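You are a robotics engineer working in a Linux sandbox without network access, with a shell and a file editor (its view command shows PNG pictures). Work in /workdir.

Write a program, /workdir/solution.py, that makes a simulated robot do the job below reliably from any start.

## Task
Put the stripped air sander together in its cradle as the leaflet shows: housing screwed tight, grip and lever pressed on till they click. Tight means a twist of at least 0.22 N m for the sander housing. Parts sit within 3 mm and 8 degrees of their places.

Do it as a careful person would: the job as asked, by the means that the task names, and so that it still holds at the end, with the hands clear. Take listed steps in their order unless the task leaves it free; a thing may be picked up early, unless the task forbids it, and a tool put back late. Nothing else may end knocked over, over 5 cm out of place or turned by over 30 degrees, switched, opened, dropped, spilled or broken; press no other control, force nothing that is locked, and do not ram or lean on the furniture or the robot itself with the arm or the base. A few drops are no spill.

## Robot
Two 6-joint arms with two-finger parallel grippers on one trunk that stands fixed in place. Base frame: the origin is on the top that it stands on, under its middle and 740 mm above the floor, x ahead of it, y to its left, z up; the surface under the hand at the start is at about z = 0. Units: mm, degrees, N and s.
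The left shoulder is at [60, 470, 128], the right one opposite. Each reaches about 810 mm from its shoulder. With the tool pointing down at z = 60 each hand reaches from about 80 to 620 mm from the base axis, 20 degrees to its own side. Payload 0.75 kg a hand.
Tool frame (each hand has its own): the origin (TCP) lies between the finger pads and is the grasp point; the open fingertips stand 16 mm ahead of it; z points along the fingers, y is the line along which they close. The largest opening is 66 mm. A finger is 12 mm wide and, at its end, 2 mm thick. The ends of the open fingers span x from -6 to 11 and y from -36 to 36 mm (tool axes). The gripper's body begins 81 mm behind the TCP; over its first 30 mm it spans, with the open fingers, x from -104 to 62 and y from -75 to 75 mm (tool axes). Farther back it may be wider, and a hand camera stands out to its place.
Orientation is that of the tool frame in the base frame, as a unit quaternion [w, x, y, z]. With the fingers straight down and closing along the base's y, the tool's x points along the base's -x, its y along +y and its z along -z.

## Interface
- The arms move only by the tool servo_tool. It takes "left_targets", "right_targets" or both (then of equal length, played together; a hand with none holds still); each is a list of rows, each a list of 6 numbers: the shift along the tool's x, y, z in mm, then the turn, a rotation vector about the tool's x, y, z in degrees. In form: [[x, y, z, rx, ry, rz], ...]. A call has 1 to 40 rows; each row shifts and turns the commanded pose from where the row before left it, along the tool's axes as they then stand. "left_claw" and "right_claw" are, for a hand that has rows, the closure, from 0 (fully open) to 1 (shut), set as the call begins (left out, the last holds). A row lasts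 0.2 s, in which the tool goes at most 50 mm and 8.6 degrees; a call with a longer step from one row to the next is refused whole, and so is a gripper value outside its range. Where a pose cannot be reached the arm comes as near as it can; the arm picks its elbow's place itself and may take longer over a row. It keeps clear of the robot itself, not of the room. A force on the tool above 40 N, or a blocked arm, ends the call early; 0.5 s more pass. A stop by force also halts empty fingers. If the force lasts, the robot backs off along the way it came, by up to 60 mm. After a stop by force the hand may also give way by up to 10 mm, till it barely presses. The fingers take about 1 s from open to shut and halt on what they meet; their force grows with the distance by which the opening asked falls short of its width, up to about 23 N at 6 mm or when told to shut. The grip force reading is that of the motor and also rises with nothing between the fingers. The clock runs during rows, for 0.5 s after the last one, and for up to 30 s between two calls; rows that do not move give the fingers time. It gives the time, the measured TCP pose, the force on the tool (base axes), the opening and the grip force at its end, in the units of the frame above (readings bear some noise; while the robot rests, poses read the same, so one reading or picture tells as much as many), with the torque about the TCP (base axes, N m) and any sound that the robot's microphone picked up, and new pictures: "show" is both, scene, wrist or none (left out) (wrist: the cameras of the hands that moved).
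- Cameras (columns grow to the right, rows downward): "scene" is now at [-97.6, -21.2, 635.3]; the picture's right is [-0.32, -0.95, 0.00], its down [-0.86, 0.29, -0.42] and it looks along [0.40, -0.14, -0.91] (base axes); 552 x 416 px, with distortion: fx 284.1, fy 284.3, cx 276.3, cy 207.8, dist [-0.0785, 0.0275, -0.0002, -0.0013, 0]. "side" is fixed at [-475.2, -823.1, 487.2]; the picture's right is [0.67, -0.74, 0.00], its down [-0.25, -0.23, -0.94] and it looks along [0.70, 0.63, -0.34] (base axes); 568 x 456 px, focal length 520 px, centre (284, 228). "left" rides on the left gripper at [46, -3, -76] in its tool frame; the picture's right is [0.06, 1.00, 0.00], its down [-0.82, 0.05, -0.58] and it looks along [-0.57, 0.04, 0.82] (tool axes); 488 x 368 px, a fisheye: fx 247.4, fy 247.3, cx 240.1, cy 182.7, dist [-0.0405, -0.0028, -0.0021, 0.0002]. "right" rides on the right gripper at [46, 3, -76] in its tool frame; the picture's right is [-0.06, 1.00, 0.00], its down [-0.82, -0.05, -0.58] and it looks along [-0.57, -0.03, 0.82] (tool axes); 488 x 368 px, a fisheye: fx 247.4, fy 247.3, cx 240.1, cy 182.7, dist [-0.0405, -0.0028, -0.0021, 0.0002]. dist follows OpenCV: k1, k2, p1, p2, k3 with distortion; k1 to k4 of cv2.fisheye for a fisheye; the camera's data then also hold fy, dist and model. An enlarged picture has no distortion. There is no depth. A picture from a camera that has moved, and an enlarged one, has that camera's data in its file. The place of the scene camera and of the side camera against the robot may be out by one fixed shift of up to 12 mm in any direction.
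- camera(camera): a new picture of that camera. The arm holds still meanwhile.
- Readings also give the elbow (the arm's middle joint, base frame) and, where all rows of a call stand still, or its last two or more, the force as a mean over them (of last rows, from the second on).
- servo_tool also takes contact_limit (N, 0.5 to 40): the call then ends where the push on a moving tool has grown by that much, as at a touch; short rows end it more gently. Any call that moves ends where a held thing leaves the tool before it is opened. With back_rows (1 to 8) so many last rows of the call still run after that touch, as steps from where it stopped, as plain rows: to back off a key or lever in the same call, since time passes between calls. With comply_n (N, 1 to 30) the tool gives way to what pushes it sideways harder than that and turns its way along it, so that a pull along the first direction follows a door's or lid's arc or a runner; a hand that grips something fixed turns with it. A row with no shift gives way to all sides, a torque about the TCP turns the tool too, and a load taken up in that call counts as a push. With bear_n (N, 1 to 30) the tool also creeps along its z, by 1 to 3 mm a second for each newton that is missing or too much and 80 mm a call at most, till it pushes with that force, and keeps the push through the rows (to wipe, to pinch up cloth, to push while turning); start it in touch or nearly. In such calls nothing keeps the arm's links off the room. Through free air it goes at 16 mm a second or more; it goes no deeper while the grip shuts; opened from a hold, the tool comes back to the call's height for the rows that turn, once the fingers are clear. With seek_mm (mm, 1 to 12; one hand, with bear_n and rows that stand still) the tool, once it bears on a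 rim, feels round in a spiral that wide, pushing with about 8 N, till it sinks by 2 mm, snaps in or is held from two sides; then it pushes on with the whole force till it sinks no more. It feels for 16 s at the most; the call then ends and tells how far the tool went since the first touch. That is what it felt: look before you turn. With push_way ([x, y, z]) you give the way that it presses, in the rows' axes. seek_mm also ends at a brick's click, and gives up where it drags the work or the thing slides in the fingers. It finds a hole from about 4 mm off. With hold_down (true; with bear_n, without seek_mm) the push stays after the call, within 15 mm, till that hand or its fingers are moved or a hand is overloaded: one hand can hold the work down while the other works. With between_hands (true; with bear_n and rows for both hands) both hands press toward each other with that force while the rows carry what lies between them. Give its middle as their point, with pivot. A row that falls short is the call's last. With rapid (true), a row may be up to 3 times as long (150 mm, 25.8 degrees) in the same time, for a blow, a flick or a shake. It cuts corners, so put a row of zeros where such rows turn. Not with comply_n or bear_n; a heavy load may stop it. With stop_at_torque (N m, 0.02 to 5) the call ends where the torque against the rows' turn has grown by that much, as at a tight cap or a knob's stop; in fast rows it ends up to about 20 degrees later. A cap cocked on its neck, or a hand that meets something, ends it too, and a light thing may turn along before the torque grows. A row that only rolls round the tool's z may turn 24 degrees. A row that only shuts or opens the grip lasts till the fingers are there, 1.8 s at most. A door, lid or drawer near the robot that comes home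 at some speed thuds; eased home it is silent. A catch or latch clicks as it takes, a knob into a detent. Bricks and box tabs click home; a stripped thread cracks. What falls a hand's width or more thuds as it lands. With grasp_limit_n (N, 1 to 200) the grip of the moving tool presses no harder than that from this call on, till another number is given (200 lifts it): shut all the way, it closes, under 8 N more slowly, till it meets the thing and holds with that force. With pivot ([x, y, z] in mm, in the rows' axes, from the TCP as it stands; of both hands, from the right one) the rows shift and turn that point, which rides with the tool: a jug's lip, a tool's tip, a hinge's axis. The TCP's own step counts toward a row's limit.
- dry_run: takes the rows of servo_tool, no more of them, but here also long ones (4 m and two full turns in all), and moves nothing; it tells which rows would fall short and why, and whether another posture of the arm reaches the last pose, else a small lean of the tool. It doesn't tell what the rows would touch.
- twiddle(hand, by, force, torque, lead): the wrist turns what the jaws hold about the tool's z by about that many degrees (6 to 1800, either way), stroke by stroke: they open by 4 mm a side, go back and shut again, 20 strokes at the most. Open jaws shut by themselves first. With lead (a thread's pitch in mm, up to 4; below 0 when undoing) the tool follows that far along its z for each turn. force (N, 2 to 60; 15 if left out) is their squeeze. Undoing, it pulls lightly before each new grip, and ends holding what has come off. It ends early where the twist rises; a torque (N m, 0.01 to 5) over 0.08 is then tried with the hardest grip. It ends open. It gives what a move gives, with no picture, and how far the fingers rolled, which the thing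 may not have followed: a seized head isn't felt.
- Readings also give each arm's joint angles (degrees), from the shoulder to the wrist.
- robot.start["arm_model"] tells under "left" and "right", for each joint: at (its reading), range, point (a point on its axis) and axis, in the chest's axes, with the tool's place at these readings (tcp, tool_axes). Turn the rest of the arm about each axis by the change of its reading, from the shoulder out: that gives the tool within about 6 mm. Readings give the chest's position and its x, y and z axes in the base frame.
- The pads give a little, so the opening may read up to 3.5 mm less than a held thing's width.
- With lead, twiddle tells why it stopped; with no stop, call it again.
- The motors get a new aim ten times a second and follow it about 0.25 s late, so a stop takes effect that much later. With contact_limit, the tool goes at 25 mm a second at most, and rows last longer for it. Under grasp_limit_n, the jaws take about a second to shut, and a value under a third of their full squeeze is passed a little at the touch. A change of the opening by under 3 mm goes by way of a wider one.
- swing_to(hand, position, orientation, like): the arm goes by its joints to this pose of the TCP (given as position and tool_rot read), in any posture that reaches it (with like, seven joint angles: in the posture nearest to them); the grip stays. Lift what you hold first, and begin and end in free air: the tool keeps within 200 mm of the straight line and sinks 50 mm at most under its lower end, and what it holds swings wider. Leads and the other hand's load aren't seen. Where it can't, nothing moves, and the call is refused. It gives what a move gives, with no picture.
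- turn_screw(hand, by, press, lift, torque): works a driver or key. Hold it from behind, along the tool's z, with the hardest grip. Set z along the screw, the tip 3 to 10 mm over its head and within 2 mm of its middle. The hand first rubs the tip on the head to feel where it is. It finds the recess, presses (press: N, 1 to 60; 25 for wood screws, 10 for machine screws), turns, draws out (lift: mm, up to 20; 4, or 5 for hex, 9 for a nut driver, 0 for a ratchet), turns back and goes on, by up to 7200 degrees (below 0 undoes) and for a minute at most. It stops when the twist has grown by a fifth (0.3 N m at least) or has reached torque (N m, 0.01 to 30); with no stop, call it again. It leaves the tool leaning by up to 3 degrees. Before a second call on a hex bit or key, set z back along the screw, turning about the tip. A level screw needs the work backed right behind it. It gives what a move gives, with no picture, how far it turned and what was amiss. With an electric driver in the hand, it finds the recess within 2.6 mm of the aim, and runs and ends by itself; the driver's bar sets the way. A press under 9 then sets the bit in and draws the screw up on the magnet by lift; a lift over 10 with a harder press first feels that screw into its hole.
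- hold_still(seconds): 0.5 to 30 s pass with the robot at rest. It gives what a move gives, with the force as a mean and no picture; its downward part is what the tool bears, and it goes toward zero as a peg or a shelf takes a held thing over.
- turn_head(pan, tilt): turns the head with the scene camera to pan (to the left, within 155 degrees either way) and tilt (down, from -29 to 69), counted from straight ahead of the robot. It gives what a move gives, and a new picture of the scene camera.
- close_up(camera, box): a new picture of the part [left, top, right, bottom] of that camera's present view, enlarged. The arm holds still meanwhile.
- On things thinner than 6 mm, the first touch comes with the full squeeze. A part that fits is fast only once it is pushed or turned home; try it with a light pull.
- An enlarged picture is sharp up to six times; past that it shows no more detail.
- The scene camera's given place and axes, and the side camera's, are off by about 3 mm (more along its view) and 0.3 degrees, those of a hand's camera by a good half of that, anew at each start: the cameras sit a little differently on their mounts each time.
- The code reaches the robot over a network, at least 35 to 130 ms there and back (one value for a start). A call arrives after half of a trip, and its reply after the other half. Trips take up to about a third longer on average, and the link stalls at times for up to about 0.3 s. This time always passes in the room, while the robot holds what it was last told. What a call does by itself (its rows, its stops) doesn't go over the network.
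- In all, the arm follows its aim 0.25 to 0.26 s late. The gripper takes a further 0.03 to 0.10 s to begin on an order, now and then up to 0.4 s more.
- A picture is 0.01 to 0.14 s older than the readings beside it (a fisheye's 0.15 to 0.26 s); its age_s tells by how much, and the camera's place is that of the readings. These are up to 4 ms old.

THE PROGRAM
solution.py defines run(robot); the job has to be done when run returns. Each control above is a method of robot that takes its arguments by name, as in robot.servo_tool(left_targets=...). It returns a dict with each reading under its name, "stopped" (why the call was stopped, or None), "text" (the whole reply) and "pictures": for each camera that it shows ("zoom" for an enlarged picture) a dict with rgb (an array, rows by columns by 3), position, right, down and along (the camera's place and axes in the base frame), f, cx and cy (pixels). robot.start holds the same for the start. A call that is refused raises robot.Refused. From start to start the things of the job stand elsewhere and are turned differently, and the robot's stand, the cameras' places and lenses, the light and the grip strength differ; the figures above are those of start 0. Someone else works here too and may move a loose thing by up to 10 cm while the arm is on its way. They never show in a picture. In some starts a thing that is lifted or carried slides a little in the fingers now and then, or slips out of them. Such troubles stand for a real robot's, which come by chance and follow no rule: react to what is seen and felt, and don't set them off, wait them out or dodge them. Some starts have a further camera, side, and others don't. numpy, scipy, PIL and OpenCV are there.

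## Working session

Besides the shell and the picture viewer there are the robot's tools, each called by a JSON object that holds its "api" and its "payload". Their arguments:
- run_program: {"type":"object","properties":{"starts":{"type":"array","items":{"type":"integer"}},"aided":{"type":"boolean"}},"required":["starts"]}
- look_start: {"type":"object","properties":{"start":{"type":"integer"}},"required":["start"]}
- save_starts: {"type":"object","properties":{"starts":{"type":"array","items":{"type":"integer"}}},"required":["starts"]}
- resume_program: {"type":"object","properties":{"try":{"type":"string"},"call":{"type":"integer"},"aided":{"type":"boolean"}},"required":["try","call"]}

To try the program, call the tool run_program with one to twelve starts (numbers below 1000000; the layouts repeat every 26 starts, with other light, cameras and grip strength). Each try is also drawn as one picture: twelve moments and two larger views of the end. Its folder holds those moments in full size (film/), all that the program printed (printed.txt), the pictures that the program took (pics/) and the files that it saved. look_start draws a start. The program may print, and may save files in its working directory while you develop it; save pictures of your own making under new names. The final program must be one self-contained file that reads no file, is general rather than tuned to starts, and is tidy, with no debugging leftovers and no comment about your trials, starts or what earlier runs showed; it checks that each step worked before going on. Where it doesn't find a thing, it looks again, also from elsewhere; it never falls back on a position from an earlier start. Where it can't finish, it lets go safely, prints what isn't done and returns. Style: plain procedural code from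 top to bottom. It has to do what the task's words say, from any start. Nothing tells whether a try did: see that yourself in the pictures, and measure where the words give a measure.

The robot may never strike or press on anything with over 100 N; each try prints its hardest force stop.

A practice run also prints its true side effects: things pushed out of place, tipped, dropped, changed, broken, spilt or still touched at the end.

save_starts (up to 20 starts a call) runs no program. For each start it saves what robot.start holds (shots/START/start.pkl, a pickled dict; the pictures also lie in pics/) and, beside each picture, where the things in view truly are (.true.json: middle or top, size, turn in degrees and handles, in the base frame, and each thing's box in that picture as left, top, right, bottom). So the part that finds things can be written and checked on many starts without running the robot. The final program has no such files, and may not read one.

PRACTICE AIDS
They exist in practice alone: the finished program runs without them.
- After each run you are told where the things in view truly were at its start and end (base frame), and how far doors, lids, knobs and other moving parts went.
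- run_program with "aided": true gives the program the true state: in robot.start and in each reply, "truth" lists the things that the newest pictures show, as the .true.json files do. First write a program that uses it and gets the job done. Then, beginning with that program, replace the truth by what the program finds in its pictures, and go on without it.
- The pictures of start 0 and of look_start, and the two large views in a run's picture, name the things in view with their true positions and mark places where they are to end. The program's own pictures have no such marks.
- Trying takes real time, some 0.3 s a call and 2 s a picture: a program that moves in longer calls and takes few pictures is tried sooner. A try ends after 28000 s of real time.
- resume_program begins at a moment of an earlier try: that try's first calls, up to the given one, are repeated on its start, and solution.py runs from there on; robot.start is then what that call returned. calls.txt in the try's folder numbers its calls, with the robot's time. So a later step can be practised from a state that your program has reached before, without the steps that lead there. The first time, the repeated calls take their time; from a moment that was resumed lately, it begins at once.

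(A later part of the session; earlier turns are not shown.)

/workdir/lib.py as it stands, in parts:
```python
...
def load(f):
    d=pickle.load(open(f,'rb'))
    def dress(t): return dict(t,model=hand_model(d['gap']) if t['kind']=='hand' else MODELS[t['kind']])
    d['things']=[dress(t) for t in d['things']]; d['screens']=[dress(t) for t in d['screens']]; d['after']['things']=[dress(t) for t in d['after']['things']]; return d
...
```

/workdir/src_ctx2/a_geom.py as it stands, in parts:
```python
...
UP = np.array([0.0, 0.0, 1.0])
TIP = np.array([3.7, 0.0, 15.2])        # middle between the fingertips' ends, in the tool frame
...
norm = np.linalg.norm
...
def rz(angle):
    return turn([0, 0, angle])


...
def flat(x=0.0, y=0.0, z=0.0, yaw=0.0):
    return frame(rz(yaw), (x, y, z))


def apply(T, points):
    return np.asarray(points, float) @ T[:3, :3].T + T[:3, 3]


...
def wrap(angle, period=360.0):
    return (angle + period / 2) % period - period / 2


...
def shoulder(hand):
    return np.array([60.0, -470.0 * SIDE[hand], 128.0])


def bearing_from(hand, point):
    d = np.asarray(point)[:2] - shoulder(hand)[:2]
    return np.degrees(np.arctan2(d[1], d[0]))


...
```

```bash
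cd /workdir && cat src/x_dev.py src/x_draw.py lib.py sh.py mont.py; cat t18.py t19.py
```

```text
import pickle, time, base64, zlib
from PIL import Image
np.set_printoptions(precision=2,suppress=True,linewidth=200)
DEV=dict(n=0,calls=0,log=[],t=0,tag='')
_fit=fit
def slim(shot): return dict(shot,views=[{k:v for k,v in w.items() if isinstance(k,str)} for w in shot['views']])
def bare(t): return {k:v for k,v in t.items() if k!='model'}
def fit(shot,things,reaches,screens=()):
    before=dict(shot=slim(shot),things=[bare(t) for t in things],reaches=reaches,screens=[bare(t) for t in screens],tag=DEV['tag'],gap=DEV.get('gap'),call=DEV['calls'])
    _fit(shot,things,reaches,screens)
    DEV['n']+=1; name=f"f{DEV['n']:03d}_{things[-1]['kind'].replace(' ','')}"
    before['after']=dict(T=shot['T'],things=[bare(t) for t in things]); pickle.dump(before,open(name+'.pkl','wb'))
    print(f"   [{name} c{DEV['calls']}]",between(before['shot']['T'],shot['T']) if shot['slack'].any() else '',*[f"{t['kind']} m{t['match']:.2f}/{t['seen']} {between(b['T'],t['T']) if t['slack'].any() else ''}" for t,b in zip(things,before['things'])])
_hand_model=hand_model
def hand_model(gap): DEV['gap']=gap; return _hand_model(gap)
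_settle=settle
def settle(arm,goal,point=FINGERTIPS,*a,**k):
    c=DEV['calls']; DEV['watch']=(arm,goal,point,[]); ok=_settle(arm,goal,point,*a,**k); W=DEV.pop('watch')[3]
    print(f"   settle c{DEV['calls']} {ok}",*[w[:3].round(1) for w in W],W[-1][3:].round(1)); DEV['goal']=goal; return ok
_note=note
def note(arm,reply):
    r=_note(arm,reply)
    if 'watch' in DEV: a,g,p,W=DEV['watch']; W.append(between(g,tool_pose(a)@p))
    return r
_lower=lower
def lower(arm,z,point=FINGERTIPS,*a,**k):
    g=DEV.get('goal',tool_pose(arm)@point); g=raised(g,z-g[2,3]); DEV['watch']=(arm,g,point,[]); ok=_lower(arm,z,point,*a,**k); W=DEV.pop('watch')[3]
    print(f"   lower to {z:.1f} c{DEV['calls']} {ok}",*[w[:3].round(1) for w in W],W[-1][3:].round(1) if W else '','F',DEV['last'].get(arm['hand']+'_force')); return ok
class Spy:
    def __init__(s,r): s.r=r; s.start=r.start; s.Refused=r.Refused
    def __getattr__(s,name):
        def call(**kw):
            DEV['calls']+=1; r=getattr(s.r,name)(**kw); DEV['t']=r.get('time_s',DEV['t'])
            if 'time_s' in r and 'left_force' in r: DEV['last']=r
            if 'truth' in r: DEV['truth']=r['truth']
            extra=[l for l in r['text'].split('\n') if not l.startswith(('time_s','left_','right_','chest','head pan','taken','left joints allow','right joints allow'))]
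            if extra and name not in('camera','close_up'): print(f"   <{name} c{DEV['calls']}>",*extra,sep=' | ')
            return r
        return call
def snap(name,camera,point,radius):
    r=DEV['robot']; v=r.camera(camera=camera)['pictures'][camera]
    Image.fromarray(enlarge(r,camera,v,camera_pose(v),np.array(point,float),radius)['rgb']).save(name+'.png')
def keep(bench,k):
    def strip(a): return {x:(dict(y,rgb=y['rgb']*0) if x=='lens' else y) for x,y in a.items() if x!='robot'}
    pickle.dump((k,DEV['calls'],{x:(strip(y) if x in SIDE else y) for x,y in bench.items() if x!='robot'}),open(f'state_{k}.pkl','wb')); print(f"== step {k} at call {DEV['calls']} t {DEV['t']}")
def wrap_step(k,f):
    def g(bench,*a):
        keep(bench,k); return f(bench,*a)
    return g
STEPS=[(s[0],wrap_step(k,s[1]),*s[2:]) for k,s in enumerate(STEPS)]
_prepare=prepare
def prepare(robot):
    global STEPS
    if RESUME is None: bench=_prepare(robot); k=0
    else:
        k,DEV['calls'],bench=pickle.loads(zlib.decompress(base64.b64decode(RESUME))); bench['robot']=robot; DEV['last']=robot.start
        for h in SIDE: bench[h]['robot']=robot
    STEPS[:]=[s for i,s in enumerate(STEPS) if i>=k and (ONLY is None or i in ONLY)]; return bench
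_run=run
def run(robot):
    t0=time.time(); DEV['robot']=Spy(robot)
    try: _run(DEV['robot'])
    finally:
        print('real time',round(time.time()-t0),'calls',DEV['calls'])
def overlay(shot, things, screens=(), which=-1, scale=1, reach=.7):
    view=shot['views'][which]; im=cv2.resize(view['rgb'],None,fx=scale,fy=scale,interpolation=cv2.INTER_CUBIC)
    for t in things:
        P,Tn,col,_=visible_edges(t,shot['T'][:3,3],[*things,*screens])
        if len(P)<3: continue
        miss,rate,sc,inside,good=find_edges(view,shot['T'],P,Tn,col,reach); ok=good&(abs(miss)<2.2*(.06+.35/sc))
        for u,i,o in zip(project(view,shot['T'],P),inside,ok):
            if i: cv2.circle(im,tuple(int(x) for x in ((u+.5)*scale-.5)*16),14,(0,255,0) if o else (255,0,255),-1,cv2.LINE_AA,4)
    return im
"""dev: load the sources (without the job) for offline tests"""
import glob,pickle,json,time,sys
from PIL import Image
from mont import mont
for f in sorted(glob.glob('/workdir/src/[a-f]_*.py')): exec(compile(open(f).read(),f,'exec'))
exec(open('/workdir/src/x_draw.py').read())
np.set_printoptions(precision=2,suppress=True,linewidth=200)
def load(f):
    d=pickle.load(open(f,'rb'))
    def dress(t): return dict(t,model=hand_model(d['gap']) if t['kind']=='hand' else MODELS[t['kind']])
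    d['things']=[dress(t) for t in d['things']]; d['screens']=[dress(t) for t in d['screens']]; d['after']['things']=[dress(t) for t in d['after']['things']]; return d
def shown(f,which=-1,refit=False,scale=1):
    d=load(f)
    if refit: fit(d['shot'],d['things'],d['reaches'],d['screens']); sh,th=d['shot'],d['things']
    else: sh,th=dict(d['shot'],T=d['after']['T']),d['after']['things']
    im=overlay(sh,th,d['screens'],which if which<len(sh['views']) else -1,scale,d['reaches'][-1]); cv2.putText(im,f[5:-4].replace('_start','/')+f" {th[-1]['match']:.2f}",(3,14),0,.5,(255,255,255),1,cv2.LINE_AA); return im
"""python3 sh.py cols scale which files... -> tmp/a.png"""
from lib import *
a=sys.argv[1:]; refit='refit' in a; mont([shown(f,int(a[2]),refit) for f in a[3:] if f!='refit'],'tmp/a.png',int(a[0]),float(a[1]))
import sys
from PIL import Image
def mont(files, out, cols=2, scale=1.0):
    ims=[Image.open(f).convert('RGB') if isinstance(f,str) else Image.fromarray(f) for f in files]
    ims=[i.resize((int(i.width*scale),int(i.height*scale)),Image.LANCZOS) for i in ims]
    w=max(i.width for i in ims); h=max(i.height for i in ims)
    rows=(len(ims)+cols-1)//cols
    M=Image.new('RGB',(w*cols,h*rows))
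    for k,i in enumerate(ims): M.paste(i,((k%cols)*w,(k//cols)*h))
    M.save(out)
if __name__=='__main__':
    mont(sys.argv[4:], sys.argv[1], int(sys.argv[2]), float(sys.argv[3]))
from dims import *
S,R,V,H=pickle.load(open('tmp/S.pkl','rb'))
SILVER=(0.1,0.3,0.7)
def lever(p):
    z,w,a,b,c,r=p['z'],p['w'],p['a'],p['b'],p['c'],p['r']
    half=[[p['e'],p['h'],p['zb']],[p['d'],p['h'],p['zb']],[c,p['h'],z],[b,w,z],*[[a+r+r*np.cos(t),w-r+r*np.sin(t),z] for t in np.radians([90,112,135,157,180])]]
    half=np.array(half); m=half*[1,-1,1]
    E=[polyline(half[2:],SILVER,2,False),polyline([half[-1],m[-1]],SILVER,2,False),polyline(m[:1:-1],SILVER,2,False),polyline(half[:3],SILVER,2,False),polyline(m[2::-1],SILVER,2,False),polyline([m[0],half[0]],SILVER,2,False)]
    return {'lever':model(E,solids=[np.vstack([half[2:],m[2:],half[2:]-2*UP,m[2:]-2*UP])])}
lv=dict(kind='lever',T=R@flat(0,-38),slack=np.array([0,2,0,0,0,2.])); rest=body('rest',R,(1,1,0,0,0,.3))
SL=[dict(S[k],things=[rest,lv]) for k in S if k[0]=='L' and k!='L3']
par=refine(SL,lever,dict(z=59.5,w=19,a=-44,b=-4,c=10.5,r=8,h=12,zb=37,d=36,e=43),['z','w','a','b','c','r','h','zb','d','e'],(2,1.5,1,.7,.7,.5)); print(between(R@flat(0,-38),lv['T']))
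ims=[overlay(d['shot'],d['things'][1:],d['screens']) for d in SL[:3]]
def grip(p):
    prof=[(p['r0'],p['z0']),(p['r'],p['zc'])]+[(p['r']*t,p['zc']+(33-p['zc'])*(1-t**2)**p['k']) for t in(.95,.85,.7,.5,.25)]
    D=drum(*prof); return {'grip':model([circle(p['r'],p['zc'],None)],[(D,DARK)],[D])}
g=dict(kind='grip',T=R@flat(0,30),slack=np.array([2,2,0,0,0,0.])); SG=[dict(S[k],things=[rest,g]) for k in S if k[0]=='G']
par=refine(SG,grip,dict(r0=29,z0=18,r=29,zc=26,k=.8),['r0','z0','r','zc','k'],(3,2,1.5,1,.7,.7,.5)); print(between(R@flat(0,30),g['T']))
ims+=[overlay(d['shot'],d['things'][1:],d['screens']) for d in SG[1:]]
def housing(p):
    D=drum((p['R'],p['z0']),(p['R'],63.5)); a=np.radians(np.arange(0,360,60))
    nut=np.array([[x,p['rn']*np.cos(t),p['zn']+p['rn']*np.sin(t)] for x in(p['n0'],p['n1']) for t in a])
    return {'housing':model([circle(p['r'],64,None),circle(p['rs'],64,DARK),polyline(corners(p['x']-p['a'],p['x']+p['a'],-p['b'],p['b'],p['zi']),DARK,1.2)],[(D,GREY),(nut,YELLOW)],[D,block(28,76,-14,14,p['zi']-26,p['zi'])])}
h=dict(kind='housing',T=moved(H,np.array([3,3,0,0,0,0.])),slack=np.array([5,5,0,0,0,2.])); SH=[dict(S[k],things=[h]) for k in S if k[0]=='H']
par=dict(R=30,z0=.5,r=29.7,rs=13,x=52,a=4.15,b=8.1,zi=46,rn=9,zn=33,n0=75,n1=85)
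refine(SH,housing,par,[],(5,4,3,2),False); par=refine(SH,housing,par,list(par),(3,2,1.5,1,.7,.7,.5)); print(between(H,h['T']))
for d in SH: print(between(O['H0']['shot']['T'],d['shot']['T'])) if 0 else 0
ims+=[overlay(d['shot'],d['things'],d['screens']) for d in SH[1:5]]
def vane(p):
    B=np.vstack([corners(-p['a']+u,p['a']-u,-p['b']+v,p['b']-v,z) for u,v,z in((0,.4,7),(.4,0,7),(0,.4,p['h']-.4),(.4,0,p['h']-.4),(.4,.4,p['h']))])
    return {'vane':model([polyline(corners(-p['a']+.2,p['a']-.2,-p['b']+.2,p['b']-.2,p['h']-.2),None,.8)],[(B,RED)],[B])}
vs=[dict(kind='vane',T=V@flat(x,0,10),slack=np.array([1,1,0,2,2,3.])) for x in(-32,0,32)]; hol=body('holder',V,(1,1,0,0,0,.3)); SV=[dict(S[k],things=[hol,*vs]) for k in S if k[0]=='V']
par=refine(SV,vane,dict(a=4.5,b=1.5,h=21),['a','b','h'],(2,1,.7,.5,.4,.4)); print([between(V@flat(x,0,10),v['T']) for x,v in zip((-32,0,32),vs)])
ims+=[overlay(d['shot'],d['things'][1:],d['screens']) for d in SV[:3]]
mont(ims,'tmp/a.png',4,.8)
from dims import *
def foot(p):
    return {'foot':model([circle(p['rp'],p['zp'],YELLOW),circle(p['rt'],p['zs'],BRIGHT),circle(.8,p['zpin'],BRIGHT,p['xp']),circle(p['rb'],p['zb'],None),
      polyline([[-88,-p['w'],p['zt']],[p['x1'],-p['w'],p['zt']],[p['x1'],p['w'],p['zt']],[-88,p['w'],p['zt']]],None,3,False)],solids=[drum((52, 12), (52, 24), (38, 36), (26, 47)), block(-88, -46, -11, 11, 16, 31),drum((5, 47), (5, 92), n=16), drum((2, 47), (2, 82), x=20.5, n=12)])}
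S=[]
for f in sorted(glob.glob('runs/018_start*/f*_foot.pkl')):
    d=after(f); d['things'][1]['slack']=np.array([1,1,0,0,0,.7]); d['things'][0]['slack']=np.zeros(6); S.append(d)
par=refine(S,foot,dict(rp=61.55,zp=10.1,rt=3.8,zs=94,zpin=85,xp=20.5,rb=25.75,zb=48,w=11,zt=31,x1=-46),['rp','zp','rt','zs','zpin','xp','rb','zb','w','zt','x1'],(2,1.5,1,.7,.5,.5))

ims=[overlay(d['shot'],d['things'],d['screens'],w) for d,w in ((S[-7],1),(S[-6],2),(S[-4],2),(S[-2],2))]
def rotor(p):
    E=[]
    for a in SLOTS:
        t=np.degrees(np.arcsin(p['w']/p['r'])); arc=[[p['r']*np.cos(u),p['r']*np.sin(u),22] for u in np.radians(np.linspace(t+2,72-t-2,8))]
        E+=[polyline(apply(flat(yaw=a),arc),None,1.5,False)]
    for a in SLOTS:
        E+=[polyline(apply(flat(yaw=a),[[15.3,p['w'],22],[p['r0'],p['w'],22],[p['r0'],-p['w'],22],[15.3,-p['w'],22]]),DARK,1.2,False)]
    return {'rotor':model(E+[circle(p['rc'],22,DARK)],solids=[drum((16,0),(16,22))])}
S=[]
for f in glob.glob('runs/01[38]_start*/f*_rotor.pkl'):
    d=after(f); d['things']=[t for t in d['things'] if t['kind']=='rotor']; d['shot']['slack']=np.zeros(6); d['things'][0]['slack']=np.array([1,1,.5,.3,.3,2]); S.append(d)
par=refine(S,rotor,dict(r=15.9,w=2.3,r0=6.85,rc=5.85),['r','w','r0','rc'],(1,.7,.5,.4,.4)); print([round(d['things'][0]['match'],2) for d in S])
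ims+=[overlay(d['shot'],d['things'],d['screens']) for d in S[:4]]
def cyl(p): return {'cylinder':model([circle(p['r'],22,None),circle(p['rb'],22,None,p['x']),circle(p['rh'],22,None,20.5)],[(drum((p['R'],p['z0']),(p['R'],21.7)),DARK)],[drum((25,0),(25,22))])}
S=[]
for f in glob.glob('runs/013_start*/f*_cylinder.pkl')+['runs/018_start3/f036_cylinder.pkl','runs/018_start3/f038_cylinder.pkl','runs/018_start3/f040_cylinder.pkl']:
    d=after(f); d['things']=[t for t in d['things'] if t['kind']=='cylinder']; d['shot']['slack']=np.zeros(6); d['things'][0]['slack']=np.array([1,1,.5,.3,.3,2]); S.append(d)
par=refine(S,cyl,dict(r=24.8,rb=19.5,x=-2.5,rh=2.9,R=25,z0=.3),['r','rb','x','rh','R','z0'],(1,.7,.5,.4,.4)); print([round(d['things'][0]['match'],2) for d in S])
ims+=[overlay(d['shot'],d['things'],d['screens']) for d in S[2:]]
mont(ims,'tmp/a.png',4,.8)
```

View /workdir/start0/pics/000_scene.png

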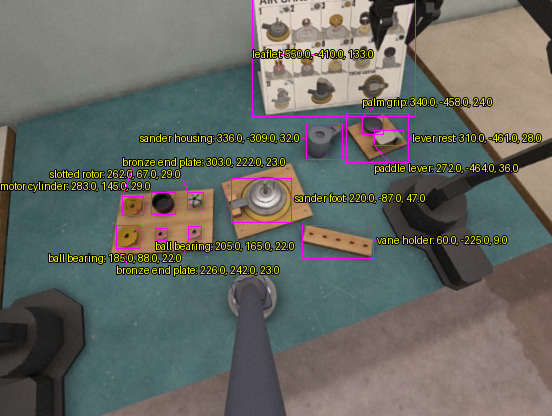

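```bash
cd /workdir && cp -r src src_ctx3 && cat > src/b_models.py <<'EOF'
# ---------------------------------------------------------------- models of the things
# An edge is (points, tangents, colour): it runs counter-clockwise round a patch that has more of
# that colour than its surroundings (None: any contrast).  A contour is the outline of a convex
# shape, which depends on the eye.  Solids hide what lies behind them.

WOOD = (0.9, 0.0, -0.6)
YELLOW = (0.2, 0.5, -0.8)
RED = (0.6, -0.7, -0.3)
BRIGHT = (0.45, 0.45, 0.45)
DARK = (-0.45, -0.45, -0.45)
GREY = (0.9, -0.8, 0.0)
SILVER = (0.1, 0.3, 0.7)
SLOTS = (36, 108, 180, 252, 324)


def minus(colour):
    return tuple(-c for c in colour)


def ring(r, z, x=0.0, y=0.0, n=48):
    a = np.linspace(0, 2 * np.pi, n, endpoint=False)
    return np.stack([x + r * np.cos(a), y + r * np.sin(a), np.full(n, float(z))], 1)


def corners(x0, x1, y0, y1, z):
    return np.array([[x0, y0, z], [x1, y0, z], [x1, y1, z], [x0, y1, z]], float)


def block(x0, x1, y0, y1, z0, z1):
    return np.vstack([corners(x0, x1, y0, y1, z0), corners(x0, x1, y0, y1, z1)])


def drum(*profile, x=0.0, n=72):
    return np.vstack([ring(r, z, x, n=n) for r, z in profile])


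def circle(r, z, colour, x=0.0, y=0.0):
    points = ring(r, z, x, y, int(np.clip(4 * r, 16, 110)))
    along = np.roll(points, -1, 0) - np.roll(points, 1, 0)
    return points, along / norm(along, axis=1)[:, None], colour


def polyline(points, colour, pitch, closed=True):
    points = np.array(points, float)
    if closed:
        points = np.vstack([points, points[:1]])
    steps = np.diff(points, axis=0)
    ends = np.r_[0, np.cumsum(norm(steps, axis=1))]
    count = max(2, round(ends[-1] / pitch))
    at = (np.arange(count) + 0.5) * ends[-1] / count
    k = np.searchsorted(ends, at) - 1
    along = steps[k] / norm(steps[k], axis=1)[:, None]
    return points[k] + along * (at - ends[k])[:, None], along, colour


def model(edges=(), contours=(), solids=(), **facts):
    """Facts: height of the top over the model's origin, width for the fingers, period of its symmetry."""
    return dict(edges=list(edges), contours=list(contours), **facts,
                solids=[np.unique(ConvexHull(s).equations.round(5), axis=0) for s in solids])


def board(length, width, top, solids=()):
    a, b = length / 2, width / 2
    return model([polyline(corners(-a, a, -b, b, top), WOOD, 4)], solids=solids)


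def foot_model():
    tab = np.roll(corners(-88, -45.4, -10, 10, 29), 0, 0)
    return model([circle(61.6, 9.6, YELLOW), circle(3.78, 93.8, BRIGHT), circle(0.8, 85.7, BRIGHT, 20.7),
                  circle(25.8, 46.8, None), polyline(tab, None, 3, False)],
                 solids=[drum((52, 12), (52, 24), (38, 36), (26, 46.5)), block(-88, -46, -10, 10, 16, 29),
                         drum((5, 47), (5, 92), n=16), drum((2, 47), (2, 82), x=20.5, n=12)])


def plate_model(middle):
    disc = drum((25, 0.3), (25, 8.7))
    return model([circle(24.75, 9, YELLOW), middle, circle(2.9, 9, DARK, 20.5)], [(disc, YELLOW)], [disc],
                 height=9, width=50, period=360)


def rotor_model():
    slot = [[15.3, 2.45, 22], [6.8, 2.45, 22], [6.8, -2.45, 22], [15.3, -2.45, 22]]
    arc = ring(15.96, 22, n=72)[2:13] @ rz(1).T
    return model([circle(5.78, 22, DARK), *(polyline(apply(flat(yaw=a), slot), DARK, 1.2, False) for a in SLOTS),
                  *(polyline(apply(flat(yaw=a), arc), None, 1.5, False) for a in SLOTS)],
                 solids=[drum((16, 0), (16, 22))], height=22, width=32, period=72)


def vane_model():
    shape = np.vstack([block(-4.25, 4.25, -1.2, 1.2, 7, 20.6), block(-3.85, 3.85, -1.6, 1.6, 7, 20.6),
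                       corners(-3.85, 3.85, -1.2, 1.2, 21)])
    return model([polyline(corners(-4.05, 4.05, -1.4, 1.4, 20.8), None, 0.8)], [(shape, RED)], [shape],
                 height=21, width=3.2, period=180)


def housing_model():
    shell = drum((29.85, 0.5), (29.85, 63.5))
    nut = np.array([[x, y, 30.3 + z] for x in (75, 85.8) for y, z, _ in ring(8.95, 0, n=6)])
    return model([circle(29.12, 64, None), circle(12.96, 64, DARK), polyline(corners(51.9, 60.3, -8.2, 8.2, 44.1), DARK, 1.2)],
                 [(shell, GREY), (nut, YELLOW)], [shell, block(28, 76, -14, 14, 18, 44)], height=64, width=60, period=360)


def grip_model():
    dome = drum((28.97, 6), *((28.97 * t, 14 + 5 * (1 - t * t) ** 0.52) for t in (1, 0.95, 0.85, 0.7, 0.5, 0.25)))
    return model([circle(28.97, 14, None)], [(dome, DARK)], [dome], height=19, width=58, period=0)


def lever_model():
    half = np.array([[42.9, 11.85, 24.8], [35.7, 11.85, 24.8], [9.2, 11.85, 47.2], [-3, 18.25, 47.2],
                     *ring(8.4, 47.2, -35.3, 9.85, 16)[4:9]])
    outline = np.vstack([half, half[::-1] * [1, -1, 1]])
    paddle = outline[2:-2]
    return model([polyline(outline, SILVER, 2)], solids=[np.vstack([paddle, paddle - 2 * UP])],
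                 height=47, width=24, period=360)


def finger_outline(gap, side):
    """Corners of one finger: along its far inner edge, its end and its near outer edge."""
    far, near = TIP + [-5, gap / 2 - 0.15, 0], TIP + [5, gap / 2 - 0.15, 0]
    outer = near + [0, 1.55, 0]
    return np.array([far + [-10.6, 2.95, -30], far, near, outer, outer + [5.6, 14.7, -30]]) * [1, side, 1]


def hand_model(gap):
    edges, solids = [], []
    for side in (1, -1):
        edges.append(polyline(finger_outline(gap, side)[::side], None, 1.0, False))
        wedge = np.vstack([corners(-1.3, 8.7, -0.15, 1.4, 15.2), corners(-26, 22, 6.5, 36, -55)])
        solids.append((wedge + [0, gap / 2, 0]) * [1, side, 1])
    return model(edges, solids=solids)


MODELS = {
    'tray': board(240, 160, 11.4),
    'holder': board(160, 40, 16.2),
    'rest': board(130, 120, 11.2),
    'cradle': board(190, 160, 11.4, [block(-90, -70, -27.6, 27.6, 0, 32)]),
    'foot': foot_model(),
    'bearing': model([circle(11.75, 8, RED), circle(7.85, 8, minus(RED)), circle(5.85, 8, DARK)],
                     solids=[drum((14, 0), (14, 8))], height=8, width=28, period=0),
    'lower plate': plate_model(circle(6.2, 9, DARK)),
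    'upper plate': plate_model(circle(14.9, 9, None)),
    'cylinder': model([circle(24.8, 22, None), circle(19.54, 22, DARK, -2.55), circle(2.7, 22, DARK, 20.5)],
                      [(drum((25, 0.3), (25, 21.7)), DARK)], [drum((25, 0), (25, 22))], height=22, width=50, period=360),
    'rotor': rotor_model(),
    'vane': vane_model(),
    'housing': housing_model(),
    'grip': grip_model(),
    'lever': lever_model(),
}


def body(kind, T, slack=(0, 0, 0, 0, 0, 0)):
    """A thing at pose T; slack is how far a fit may expect it to be off (mm and degrees, base axes)."""
    return {'kind': kind, 'model': MODELS[kind], 'T': T, 'slack': np.array(slack, float)}


EOF
sed -i 's/tab = np.roll(corners(-88, -45.4, -10, 10, 29), 0, 0)/tab = corners(-88, -45.4, -10, 10, 29)/' src/b_models.py
python3 -c "
from lib import *
print(MODELS.keys())
print(MODELS['rotor']['edges'][6][0])
"; cat dims.py; ls runs/018_start3 | head -80; ls runs/019_start0 runs/019_start0/pics | head -80
```

```text
dict_keys(['tray', 'holder', 'rest', 'cradle', 'foot', 'bearing', 'lower plate', 'upper plate', 'cylinder', 'rotor', 'vane', 'housing', 'grip', 'lever'])
[[10.3  12.17 22.  ]
 [ 9.07 13.12 22.  ]
 [ 7.76 13.93 22.  ]
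 [ 6.38 14.62 22.  ]
 [ 4.93 15.18 22.  ]
 [ 3.44 15.58 22.  ]
 [ 1.91 15.83 22.  ]
 [ 0.37 15.94 22.  ]
 [-1.17 15.9  22.  ]]
"""dev: refine model dimensions. shots: list of dict(shot, things, screens); things sharing the same dict share a pose"""
from lib import *
def pts(m,T,eye):
    le=apply(inv(T),eye); E=m['edges']+[contour(s,le,c) for s,c in m['contours']]
    num=np.repeat(np.arange(len(E)),[len(e[0]) for e in E])
    return apply(T,np.vstack([e[0] for e in E])),np.vstack([e[1] for e in E])@T[:3,:3].T,np.array([e[2] or (0,0,0) for e in E],float)[num],num
def refine(S,mk,par,free,reaches,verbose=True):
    movers=[]
    for d in S:
        for m in [d['shot'],*d['things']]:
            if not any(m is x for x in movers): movers.append(m)
    idx={id(m):len(free)+6*k for k,m in enumerate(movers)}; pri=[m['T'] for m in movers]
    slack=np.r_[[5.]*len(free),np.concatenate([m['slack'] for m in movers])]
    for reach in reaches:
        M=mk(par); Md=[mk(dict(par,**{k:par[k]+1e-4})) for k in free]; R=[];Y=[];N=[];stat={}
        for m in movers:
            if m.get('kind') in M: m['model']=M[m['kind']]
        for d in S:
            sh=d['shot']; eye=sh['T'][:3,3]
            for t in d['things']:
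                P,Tn,col,num=pts(t['model'],t['T'],eye); seen=~hidden(P,eye,t,-.6)
                for o in [*d['things'],*d['screens']]:
                    if o is not t: seen&=~hidden(P,eye,o,-.3 if norm(o['T'][:2,3]-t['T'][:2,3])<3 and o['kind']!='hand' else 1.)
                if seen.sum()<3: continue
                F=[find_edges(v,sh['T'],P[seen],Tn[seen],col[seen],reach) for v in sh['views']]
                b=np.argmax([f[2]*f[3] for f in F],0),np.arange(seen.sum()); miss,rate,sc,ins,good=(np.stack(c)[b] for c in zip(*F))
                J=np.zeros((seen.sum(),len(slack)))
                if t['kind'] in M:
                    for i,m2 in enumerate(Md):
                        Q=pts(m2[t['kind']],t['T'],eye)[0]
                        if Q.shape==P.shape and abs(Q-P).max()<.01: J[:,i]=(((Q-P)/1e-4)[seen]*rate).sum(1)
                i=idx[id(sh)]; J[:,i:i+6]=-np.c_[rate,np.radians(np.cross(P[seen]-eye,rate))]
                i=idx[id(t)]; J[:,i:i+6]=np.c_[rate,np.radians(np.cross(P[seen]-t['T'][:3,3],rate))]
                noise=.06+.35/sc; R.append(J[good]);Y.append(miss[good]);N.append(noise[good]); ok=good&(abs(miss)<2.2*noise); t['match']=ok.sum()/max(1,ins.sum())
                for e in set(num[seen]):
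                    k=(num[seen]==e)&ins; s=stat.setdefault((t['kind'],int(e)),[0,0,[]]); s[0]+=ok[k].sum(); s[1]+=k.sum(); s[2]+=list(miss[k&good])
        J=np.vstack(R)*slack; y=np.concatenate(Y); noise=np.concatenate(N)
        so=np.r_[[0]*len(free),np.concatenate([between(p,m['T']) for p,m in zip(pri,movers)])]/np.maximum(slack,1e-3)*(slack>0); x=np.zeros(len(slack))
        for w in np.geomspace(1,.25,8):
            sp=np.maximum(w*reach,1.5*noise); W=(1+((y-J@x)/sp)**2)**-2/(2*sp)**2; H=(J.T*W)@J+np.eye(len(slack)); x=np.linalg.solve(H,(J.T*W)@y-so)
        x*=slack; par=dict(par,**{k:par[k]+x[i] for i,k in enumerate(free)})
        for m in movers: m['T']=moved(m['T'],x[idx[id(m)]:][:6])
    if verbose:
        sd=np.sqrt(np.diag(np.linalg.inv(H)))*slack
        print(' '.join(f'{k}={par[k]:.2f}±{sd[i]:.2f}' for i,k in enumerate(free)))
        print(' | '.join(f'{k[0]}{k[1]} {s[0]/max(s[1],1):.2f} {np.median(s[2]) if s[2] else 0:+.2f}' for k,s in sorted(stat.items())))
    return par
def after(f):
    d=load(f); return dict(shot=dict(d['shot'],T=d['after']['T']),things=d['after']['things'],screens=d['screens'])
def ortho(shot,F,x0,x1,y0,y1,z,ppm=8,grid=5,which=-1):
    X,Y=np.meshgrid(np.arange(x0,x1,1/ppm),np.arange(y1,y0,-1/ppm)); v=shot['views'][which]
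    u=project(v,shot['T'],apply(F,np.dstack([X,Y,0*X+z]))).astype(np.float32); im=cv2.remap(v['rgb'],u,None,cv2.INTER_CUBIC)
    for x in np.arange(np.ceil(x0/grid),x1/grid)*grid:
        for y in np.arange(np.ceil(y0/grid),y1/grid)*grid:
            cv2.drawMarker(im,(int(round((x-x0)*ppm)),int(round((y1-y)*ppm))),(255,0,255) if x and y else (0,255,255),0,3)
    return im
calls.txt
f001_cradle.pkl
f002_tray.pkl
f003_holder.pkl
f004_rest.pkl
f005_hand.pkl
f006_rest.pkl
f007_holder.pkl
f008_foot.pkl
f009_foot.pkl
f010_foot.pkl
f011_hand.pkl
f012_tray.pkl
f013_foot.pkl
f014_foot.pkl
f015_tray.pkl
f016_bearing.pkl
f017_bearing.pkl
f018_bearing.pkl
f019_foot.pkl
f020_bearing.pkl
f021_foot.pkl
f022_bearing.pkl
f023_lowerplate.pkl
f024_upperplate.pkl
f025_lowerplate.pkl
f026_upperplate.pkl
f027_lowerplate.pkl
f028_lowerplate.pkl
f029_foot.pkl
f030_lowerplate.pkl
f031_foot.pkl
f032_lowerplate.pkl
f033_cylinder.pkl
f034_cylinder.pkl
f035_cylinder.pkl
f036_cylinder.pkl
f037_foot.pkl
f038_cylinder.pkl
f039_foot.pkl
f040_cylinder.pkl
f041_rotor.pkl
f042_rotor.pkl
f043_foot.pkl
f044_rotor.pkl
film
film.png
pics
printed.txt
solution.py
state_0.pkl
state_1.pkl
state_2.pkl
state_3.pkl
runs/019_start0:
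calls.txt
film
film.png
log.pkl
pics
printed.txt
solution.py
state_0.pkl

runs/019_start0/pics:
042_zoom.json
042_zoom.png
046_right.json
046_right.png
047_zoom.json
047_zoom.png
048_zoom.json
048_zoom.png
052_right.json
052_right.png
053_zoom.json
053_zoom.png
054_zoom.json
054_zoom.png
058_right.json
058_right.png
059_zoom.json
059_zoom.png
060_zoom.json
060_zoom.png
064_right.json
064_right.png
065_zoom.json
065_zoom.png
066_zoom.json
066_zoom.png
072_right.json
072_right.png
073_zoom.json
073_zoom.png
074_zoom.json
074_zoom.png
078_right.json
078_right.png
079_zoom.json
079_zoom.png
080_zoom.json
080_zoom.png
084_right.json
084_right.png
085_zoom.json
085_zoom.png
086_zoom.json
086_zoom.png
090_right.json
090_right.png
091_zoom.json
091_zoom.png
092_zoom.json
092_zoom.png
098_right.json
098_right.png
099_zoom.json
099_zoom.png
100_zoom.json
100_zoom.png
105_right.json
105_right.png
106_zoom.json
106_zoom.png
107_zoom.json
107_zoom.png
111_right.json
111_right.png
112_zoom.json
112_zoom.png
113_zoom.json
113_zoom.png
117_right.json
```

```bash
cd /workdir && cat runs/018_start3/printed.txt | cut -c1-330 | tail -75; ls tmp | head -80
```

```text
   lower to 31.5 c114 True [ 0.4 -0.2  8.9] [-0.2  0.4  0.3] [ 0.2 -0.1  0. ] F [0.6, -0.9, 1.3]
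   <servo_tool c115> | left joints allow a turn about the tool's z of: [170.0, -170.0]
   <servo_tool c116> | left joints allow a turn about the tool's z of: [170.0, -170.0]
   <servo_tool c117> | left joints allow a turn about the tool's z of: [170.0, -170.0]
   <servo_tool c118> | left joints allow a turn about the tool's z of: [170.0, -170.0]
   [f037_foot c121] [ 0.16  0.42  0.12 -0.01  0.02 -0.05] cradle m1.00/89  foot m0.37/98 
   [f038_cylinder c121]  cylinder m0.81/285 [-0.22 -0.53  0.29 -0.85 -0.07  0.54]
   <servo_tool c122> | left joints allow a turn about the tool's z of: [170.0, -170.0]
   settle c122 True [ 0.2  0.4 -1. ] [ 0.3  0.  -0. ]
   <servo_tool c123> | left joints allow a turn about the tool's z of: [170.0, -170.0]
   <servo_tool c124> | left joints allow a turn about the tool's z of: [170.0, -170.0]
   <servo_tool c125> | left joints allow a turn about the tool's z of: [170.0, -170.0]
   <servo_tool c126> | left joints allow a turn about the tool's z of: [170.0, -170.0]
   lower to 57.0 c126 False [ 0.7 -0.5 18.4] [ 0.6 -0.4  6.2] [ 0.7 -0.5  2. ] [ 0.7 -0.5  1.7] [-0.3 -0.3 -0.1] F [0.6, -1.0, 4.5]
   <servo_tool c127> | left joints allow a turn about the tool's z of: [170.0, -170.0]
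   <servo_tool c128> | left joints allow a turn about the tool's z of: [170.0, -170.0]
   <servo_tool c129> | left joints allow a turn about the tool's z of: [170.0, -170.0]
   <servo_tool c130> | left joints allow a turn about the tool's z of: [170.0, -170.0]
   <servo_tool c131> | left joints allow a turn about the tool's z of: [170.0, -170.0]
   lower to 57.0 c131 False [ 0.6 -0.7  1.4] [ 0.6 -1.   1.3] [ 0.6 -1.3  1.2] [ 0.7 -1.5  1.1] [-0.8 -0.4  0. ] F [0.8, -2.9, 11.6]
   <servo_tool c132> | left joints allow a turn about the tool's z of: [170.0, -170.0]
   <servo_tool c133> | left joints allow a turn about the tool's z of: [170.0, -170.0]
   <servo_tool c134> | left joints allow a turn about the tool's z of: [170.0, -170.0]
   <servo_tool c135> | left joints allow a turn about the tool's z of: [170.0, -170.0]
   <servo_tool c136> | left joints allow a turn about the tool's z of: [170.0, -170.0]
   <servo_tool c137> | left joints allow a turn about the tool's z of: [170.0, -170.0]
   <servo_tool c138> | left joints allow a turn about the tool's z of: [170.0, -170.0]
   lower to 57.0 c138 False [ 0.9 -2.   0.8] [ 0.9 -2.   0.8] [ 1.  -2.1  0.8] [ 0.9 -2.1  0.7] [ 1.  -2.3  0.7] [ 1.  -2.3  0.7] [-1.4 -0.6  0. ] F [-0.6, -0.9, 16.0]
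   <servo_tool c139> | left joints allow a turn about the tool's z of: [170.0, -170.0]
   lower to 57.0 c139 True  F [1.7, -2.8, 14.2]
   <servo_tool c140> | left joints allow a turn about the tool's z of: [170.0, -170.0]
   <servo_tool c141> | left joints allow a turn about the tool's z of: [170.0, -170.0]
   <servo_tool c142> | left joints allow a turn about the tool's z of: [170.0, -170.0]
   [f039_foot c145] [ 0.06 -0.15 -0.06  0.11  0.06 -0.  ] cradle m1.00/133  foot m0.45/108 
   [f040_cylinder c145]  cylinder m0.82/303 [ 0.84  0.36  1.1  -0.27  0.13 -3.8 ]
cylinder [ 0.84  0.36  1.1  -0.27  0.13 -3.8 ]
== step 3 at call 145 t 190.1
   <servo_tool c146> | left joints allow a turn about the tool's z of: [170.0, -170.0]
   [f041_rotor c148]  rotor m0.68/176 [ 0.86 -0.07  0.14  0.    0.   -1.57]
   <servo_tool c149> | left joints allow a turn about the tool's z of: [170.0, -170.0]
   <servo_tool c150> | left joints allow a turn about the tool's z of: [160.0, -180.0]
   [f042_rotor c152]  rotor m0.64/176 [-0.54  0.15  0.28  0.    0.    0.12]
   <servo_tool c153> | left joints allow a turn about the tool's z of: [160.0, -180.0]
   settle c153 True [0.6 0.  3.5] [-0.  -0.1  0.1]
   <servo_tool c154> | left joints allow a turn about the tool's z of: [160.0, -180.0]
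   <servo_tool c155> | left joints allow a turn about the tool's z of: [160.0, -180.0]
   <servo_tool c156> | left joints allow a turn about the tool's z of: [160.0, -180.0]
   lower to 34.4 c156 True [0.1 0.3 5.5] [0.2 0.2 1.1] [0.1 0.1 0.1] [-0.  -0.2  0.2] F [0.9, -0.3, 1.2]
   <servo_tool c157> | left joints allow a turn about the tool's z of: [160.0, -180.0]
   <servo_tool c158> | left joints allow a turn about the tool's z of: [160.0, -180.0]
   <servo_tool c159> | left joints allow a turn about the tool's z of: [160.0, -180.0]
   <servo_tool c160> | left joints allow a turn about the tool's z of: [170.0, -170.0]
   [f043_foot c163] [-0.08 -0.11 -0.1   0.07  0.04 -0.04] cradle m1.00/96  foot m0.42/108 
   [f044_rotor c163]  rotor m0.50/162 [-0.43 -0.06 -0.11 -0.25  0.26 -1.31]
real time 355 calls 163
Traceback (most recent call last):
  File "solution.py", line 994, in run
    try: _run(DEV['robot'])
         ~~~~^^^^^^^^^^^^^^
  File "solution.py", line 929, in run
    step(bench, *details)
    ~~~~^^^^^^^^^^^^^^^^^
  File "solution.py", line 980, in g
    keep(bench,k); return f(bench,*a)
                          ~^^^^^^^^^^
  File "solution.py", line 910, in stack_part
    insert(arm, kind, foot, stack, seat, entry, short)
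    ~~~~~~^^^^^^^^^^^^^^^^^^^^^^^^^^^^^^^^^^^^^^^^^^^^
  File "solution.py", line 872, in insert
    raise Stuck(f'lost the {kind}')
<run_path>.Stuck: lost the rotor
F.pkl
F2.pkl
S.pkl
VLH.pkl
a.png
b.png
o.txt
```

```bash
cd /workdir && cat > t21.py <<'EOF'
from lib import *
for s in range(13):
    f=sorted(glob.glob(f'shots/{s}/pics/*scene*.true.json'))[0]; th=json.load(open(f)); th=th['things'] if isinstance(th,dict) else th
    if s==0: print([ (t['name'],t.get('centre',t.get('middle')),t['size'],t['yaw']) for t in th])
    g=lambda n:[t for t in th if n in t['name']]
    c=lambda t:np.array(t.get('centre',t.get('middle')))
    h=g('vane holder')[0]; H=flat(*c(h)[:2],0,h['yaw']); P=apply(H,[[x,0,0] for x in(-64,-32,0,32,64)])
    print(s,'holder',c(h)[:2],round(h['yaw']),'r',norm(P[:,:2]-shoulder('right')[:2],axis=1).round(),'az-yaw',np.array([wrap(bearing_from('right',p)-h['yaw'],180) for p in P]).round(),'foot',c(g('foot')[0])[:2],'rest',c(g('rest')[0])[:2],round(g('rest')[0]['yaw']),'hous',c(g('housing')[0])[:2],round(g('housing')[0]['yaw']))
EOF
python3 t21.py
```

```text
[('ball bearing', [185.0, 88.0, 22.0], [28.0, 28.0, 8.0], -105.0), ('ball bearing', [205.0, 165.0, 22.0], [28.0, 28.0, 8.0], -105.0), ('bronze end plate', [226.0, 242.0, 23.0], [50.0, 50.0, 9.0], -75.0), ('motor cylinder', [283.0, 145.0, 29.0], [50.0, 50.0, 22.0], -80.0), ('slotted rotor', [262.0, 67.0, 29.0], [32.0, 32.0, 22.0], -95.0), ('bronze end plate', [303.0, 222.0, 23.0], [50.0, 50.0, 9.0], -145.0), ('rotor vane', [94.0, -171.0, 21.0], [9.0, 3.0, 21.0], -122.0), ('sander housing', [336.0, -309.0, 32.0], [116.0, 60.0, 64.0], -68.0), ('palm grip', [340.0, -458.0, 24.0], [58.0, 58.0, 19.0], -84.0), ('paddle lever', [272.0, -464.0, 36.0], [88.0, 38.0, 48.0], -84.0), ('lever rest', [310.0,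 -461.0, 28.0], [130.0, 120.0, 55.0], -84.0), ('leaflet', [550.0, -410.0, 133.0], [420.0, 193.0, 265.0], -100.0), ('sander foot', [220.0, -87.0, 47.0], [151.0, 126.0, 94.0], -90.0), ('vane holder', [60.0, -225.0, 9.0], [160.0, 40.0, 17.0], -122.0)]
0 holder [  60. -225.] -122 r [301. 273. 245. 219. 194.] az-yaw [26. 28. 32. 36. 42.] foot [220. -87.] rest [ 310. -461.] -84 hous [ 336. -309.] -68Traceback (most recent call last):
  File "/workdir/t21.py", line 8, in <module>
    print(s,'holder',c(h)[:2],round(h['yaw']),'r',norm(P[:,:2]-shoulder('right')[:2],axis=1).round(),'az-yaw',np.array([wrap(bearing_from('right',p)-h['yaw'],180) for p in P]).round(),'foot',c(g('foot')[0])[:2],'rest',c(g('rest')[0])[:2],round(g('rest')[0]['yaw']),'hous',c(g('housing')[0])[:2],round(g('housing')[0]['yaw']))
                                                                                                                                                                                                 ~~~~~~~~~^^^
IndexError: list index out of range
```

```bash
cd /workdir && cat > t21.py <<'EOF'
from lib import *
for s in range(13):
    th=[]
    for f in sorted(glob.glob(f'shots/{s}/pics/*.true.json')): th+=json.load(open(f))['things']
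    g=lambda n:[t for t in th if n in t['name']]+[dict(centre=[0,0,0],yaw=0)]
    c=lambda t:np.array(t.get('centre',t.get('middle')))
    h=g('vane holder')[0]; H=flat(*c(h)[:2],0,h['yaw']); P=apply(H,[[x,0,0] for x in(-64,-32,0,32,64)])
    print(s,'holder',c(h)[:2],round(h['yaw']),'r',norm(P[:,:2]-shoulder('right')[:2],axis=1).round(),'az-yaw',np.array([wrap(bearing_from('right',p)-h['yaw'],180) for p in P]).round(),'foot',c(g('foot')[0])[:2],'rest',c(g('rest')[0])[:2],round(g('rest')[0]['yaw']),'hous',c(g('housing')[0])[:2],round(g('housing')[0]['yaw']))
EOF
python3 t21.py
```

```text
0 holder [  60. -225.] -122 r [301. 273. 245. 219. 194.] az-yaw [26. 28. 32. 36. 42.] foot [220. -87.] rest [ 310. -461.] -84 hous [ 336. -309.] -68
1 holder [  93. -295.] -86 r [241. 209. 178. 147. 117.] az-yaw [-11. -12. -15. -18. -23.] foot [0 0] rest [ 274. -484.] -88 hous [ 358. -322.] -59
2 holder [0 0] 0 r [486. 479. 474. 471. 470.] az-yaw [-75. -79. -83. -87.  90.] foot [0 0] rest [ 375. -454.] -78 hous [ 397. -249.] -112
3 holder [0 0] 0 r [486. 479. 474. 471. 470.] az-yaw [-75. -79. -83. -87.  90.] foot [270. -37.] rest [0 0] 0 hous [ 329. -290.] -94
4 holder [ 171. -258.] -96 r [300. 269. 239. 210. 181.] az-yaw [-17. -19. -22. -25. -29.] foot [0 0] rest [0 0] 0 hous [ 313. -280.] -84
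5 holder [ 249. -279.] -110 r [328. 298. 269. 240. 212.] az-yaw [-20. -22. -25. -28. -32.] foot [0 0] rest [0 0] 0 hous [ 361. -199.] -75
6 holder [0 0] 0 r [486. 479. 474. 471. 470.] az-yaw [-75. -79. -83. -87.  90.] foot [270. -38.] rest [0 0] 0 hous [ 324. -268.] -90
7 holder [0 0] 0 r [486. 479. 474. 471. 470.] az-yaw [-75. -79. -83. -87.  90.] foot [270. -38.] rest [0 0] 0 hous [ 345. -280.] -73
8 holder [  94. -235.] -101 r [301. 269. 237. 205. 174.] az-yaw [2. 2. 3. 3. 4.] foot [0 0] rest [ 312. -499.] -78 hous [ 357. -234.] -92
9 holder [0 0] 0 r [486. 479. 474. 471. 470.] az-yaw [-75. -79. -83. -87.  90.] foot [270. -38.] rest [0 0] 0 hous [ 288. -230.] -80
10 holder [0 0] 0 r [486. 479. 474. 471. 470.] az-yaw [-75. -79. -83. -87.  90.] foot [270. -38.] rest [ 356. -438.] -80 hous [ 375. -270.] -81
11 holder [ 135. -302.] -127 r [247. 215. 184. 153. 122.] az-yaw [10. 11. 13. 16. 20.] foot [0 0] rest [ 366. -481.] -88 hous [ 360. -258.] -101
12 holder [0 0] 0 r [486. 479. 474. 471. 470.] az-yaw [-75. -79. -83. -87.  90.] foot [270. -38.] rest [0 0] 0 hous [ 325. -218.] -62
```

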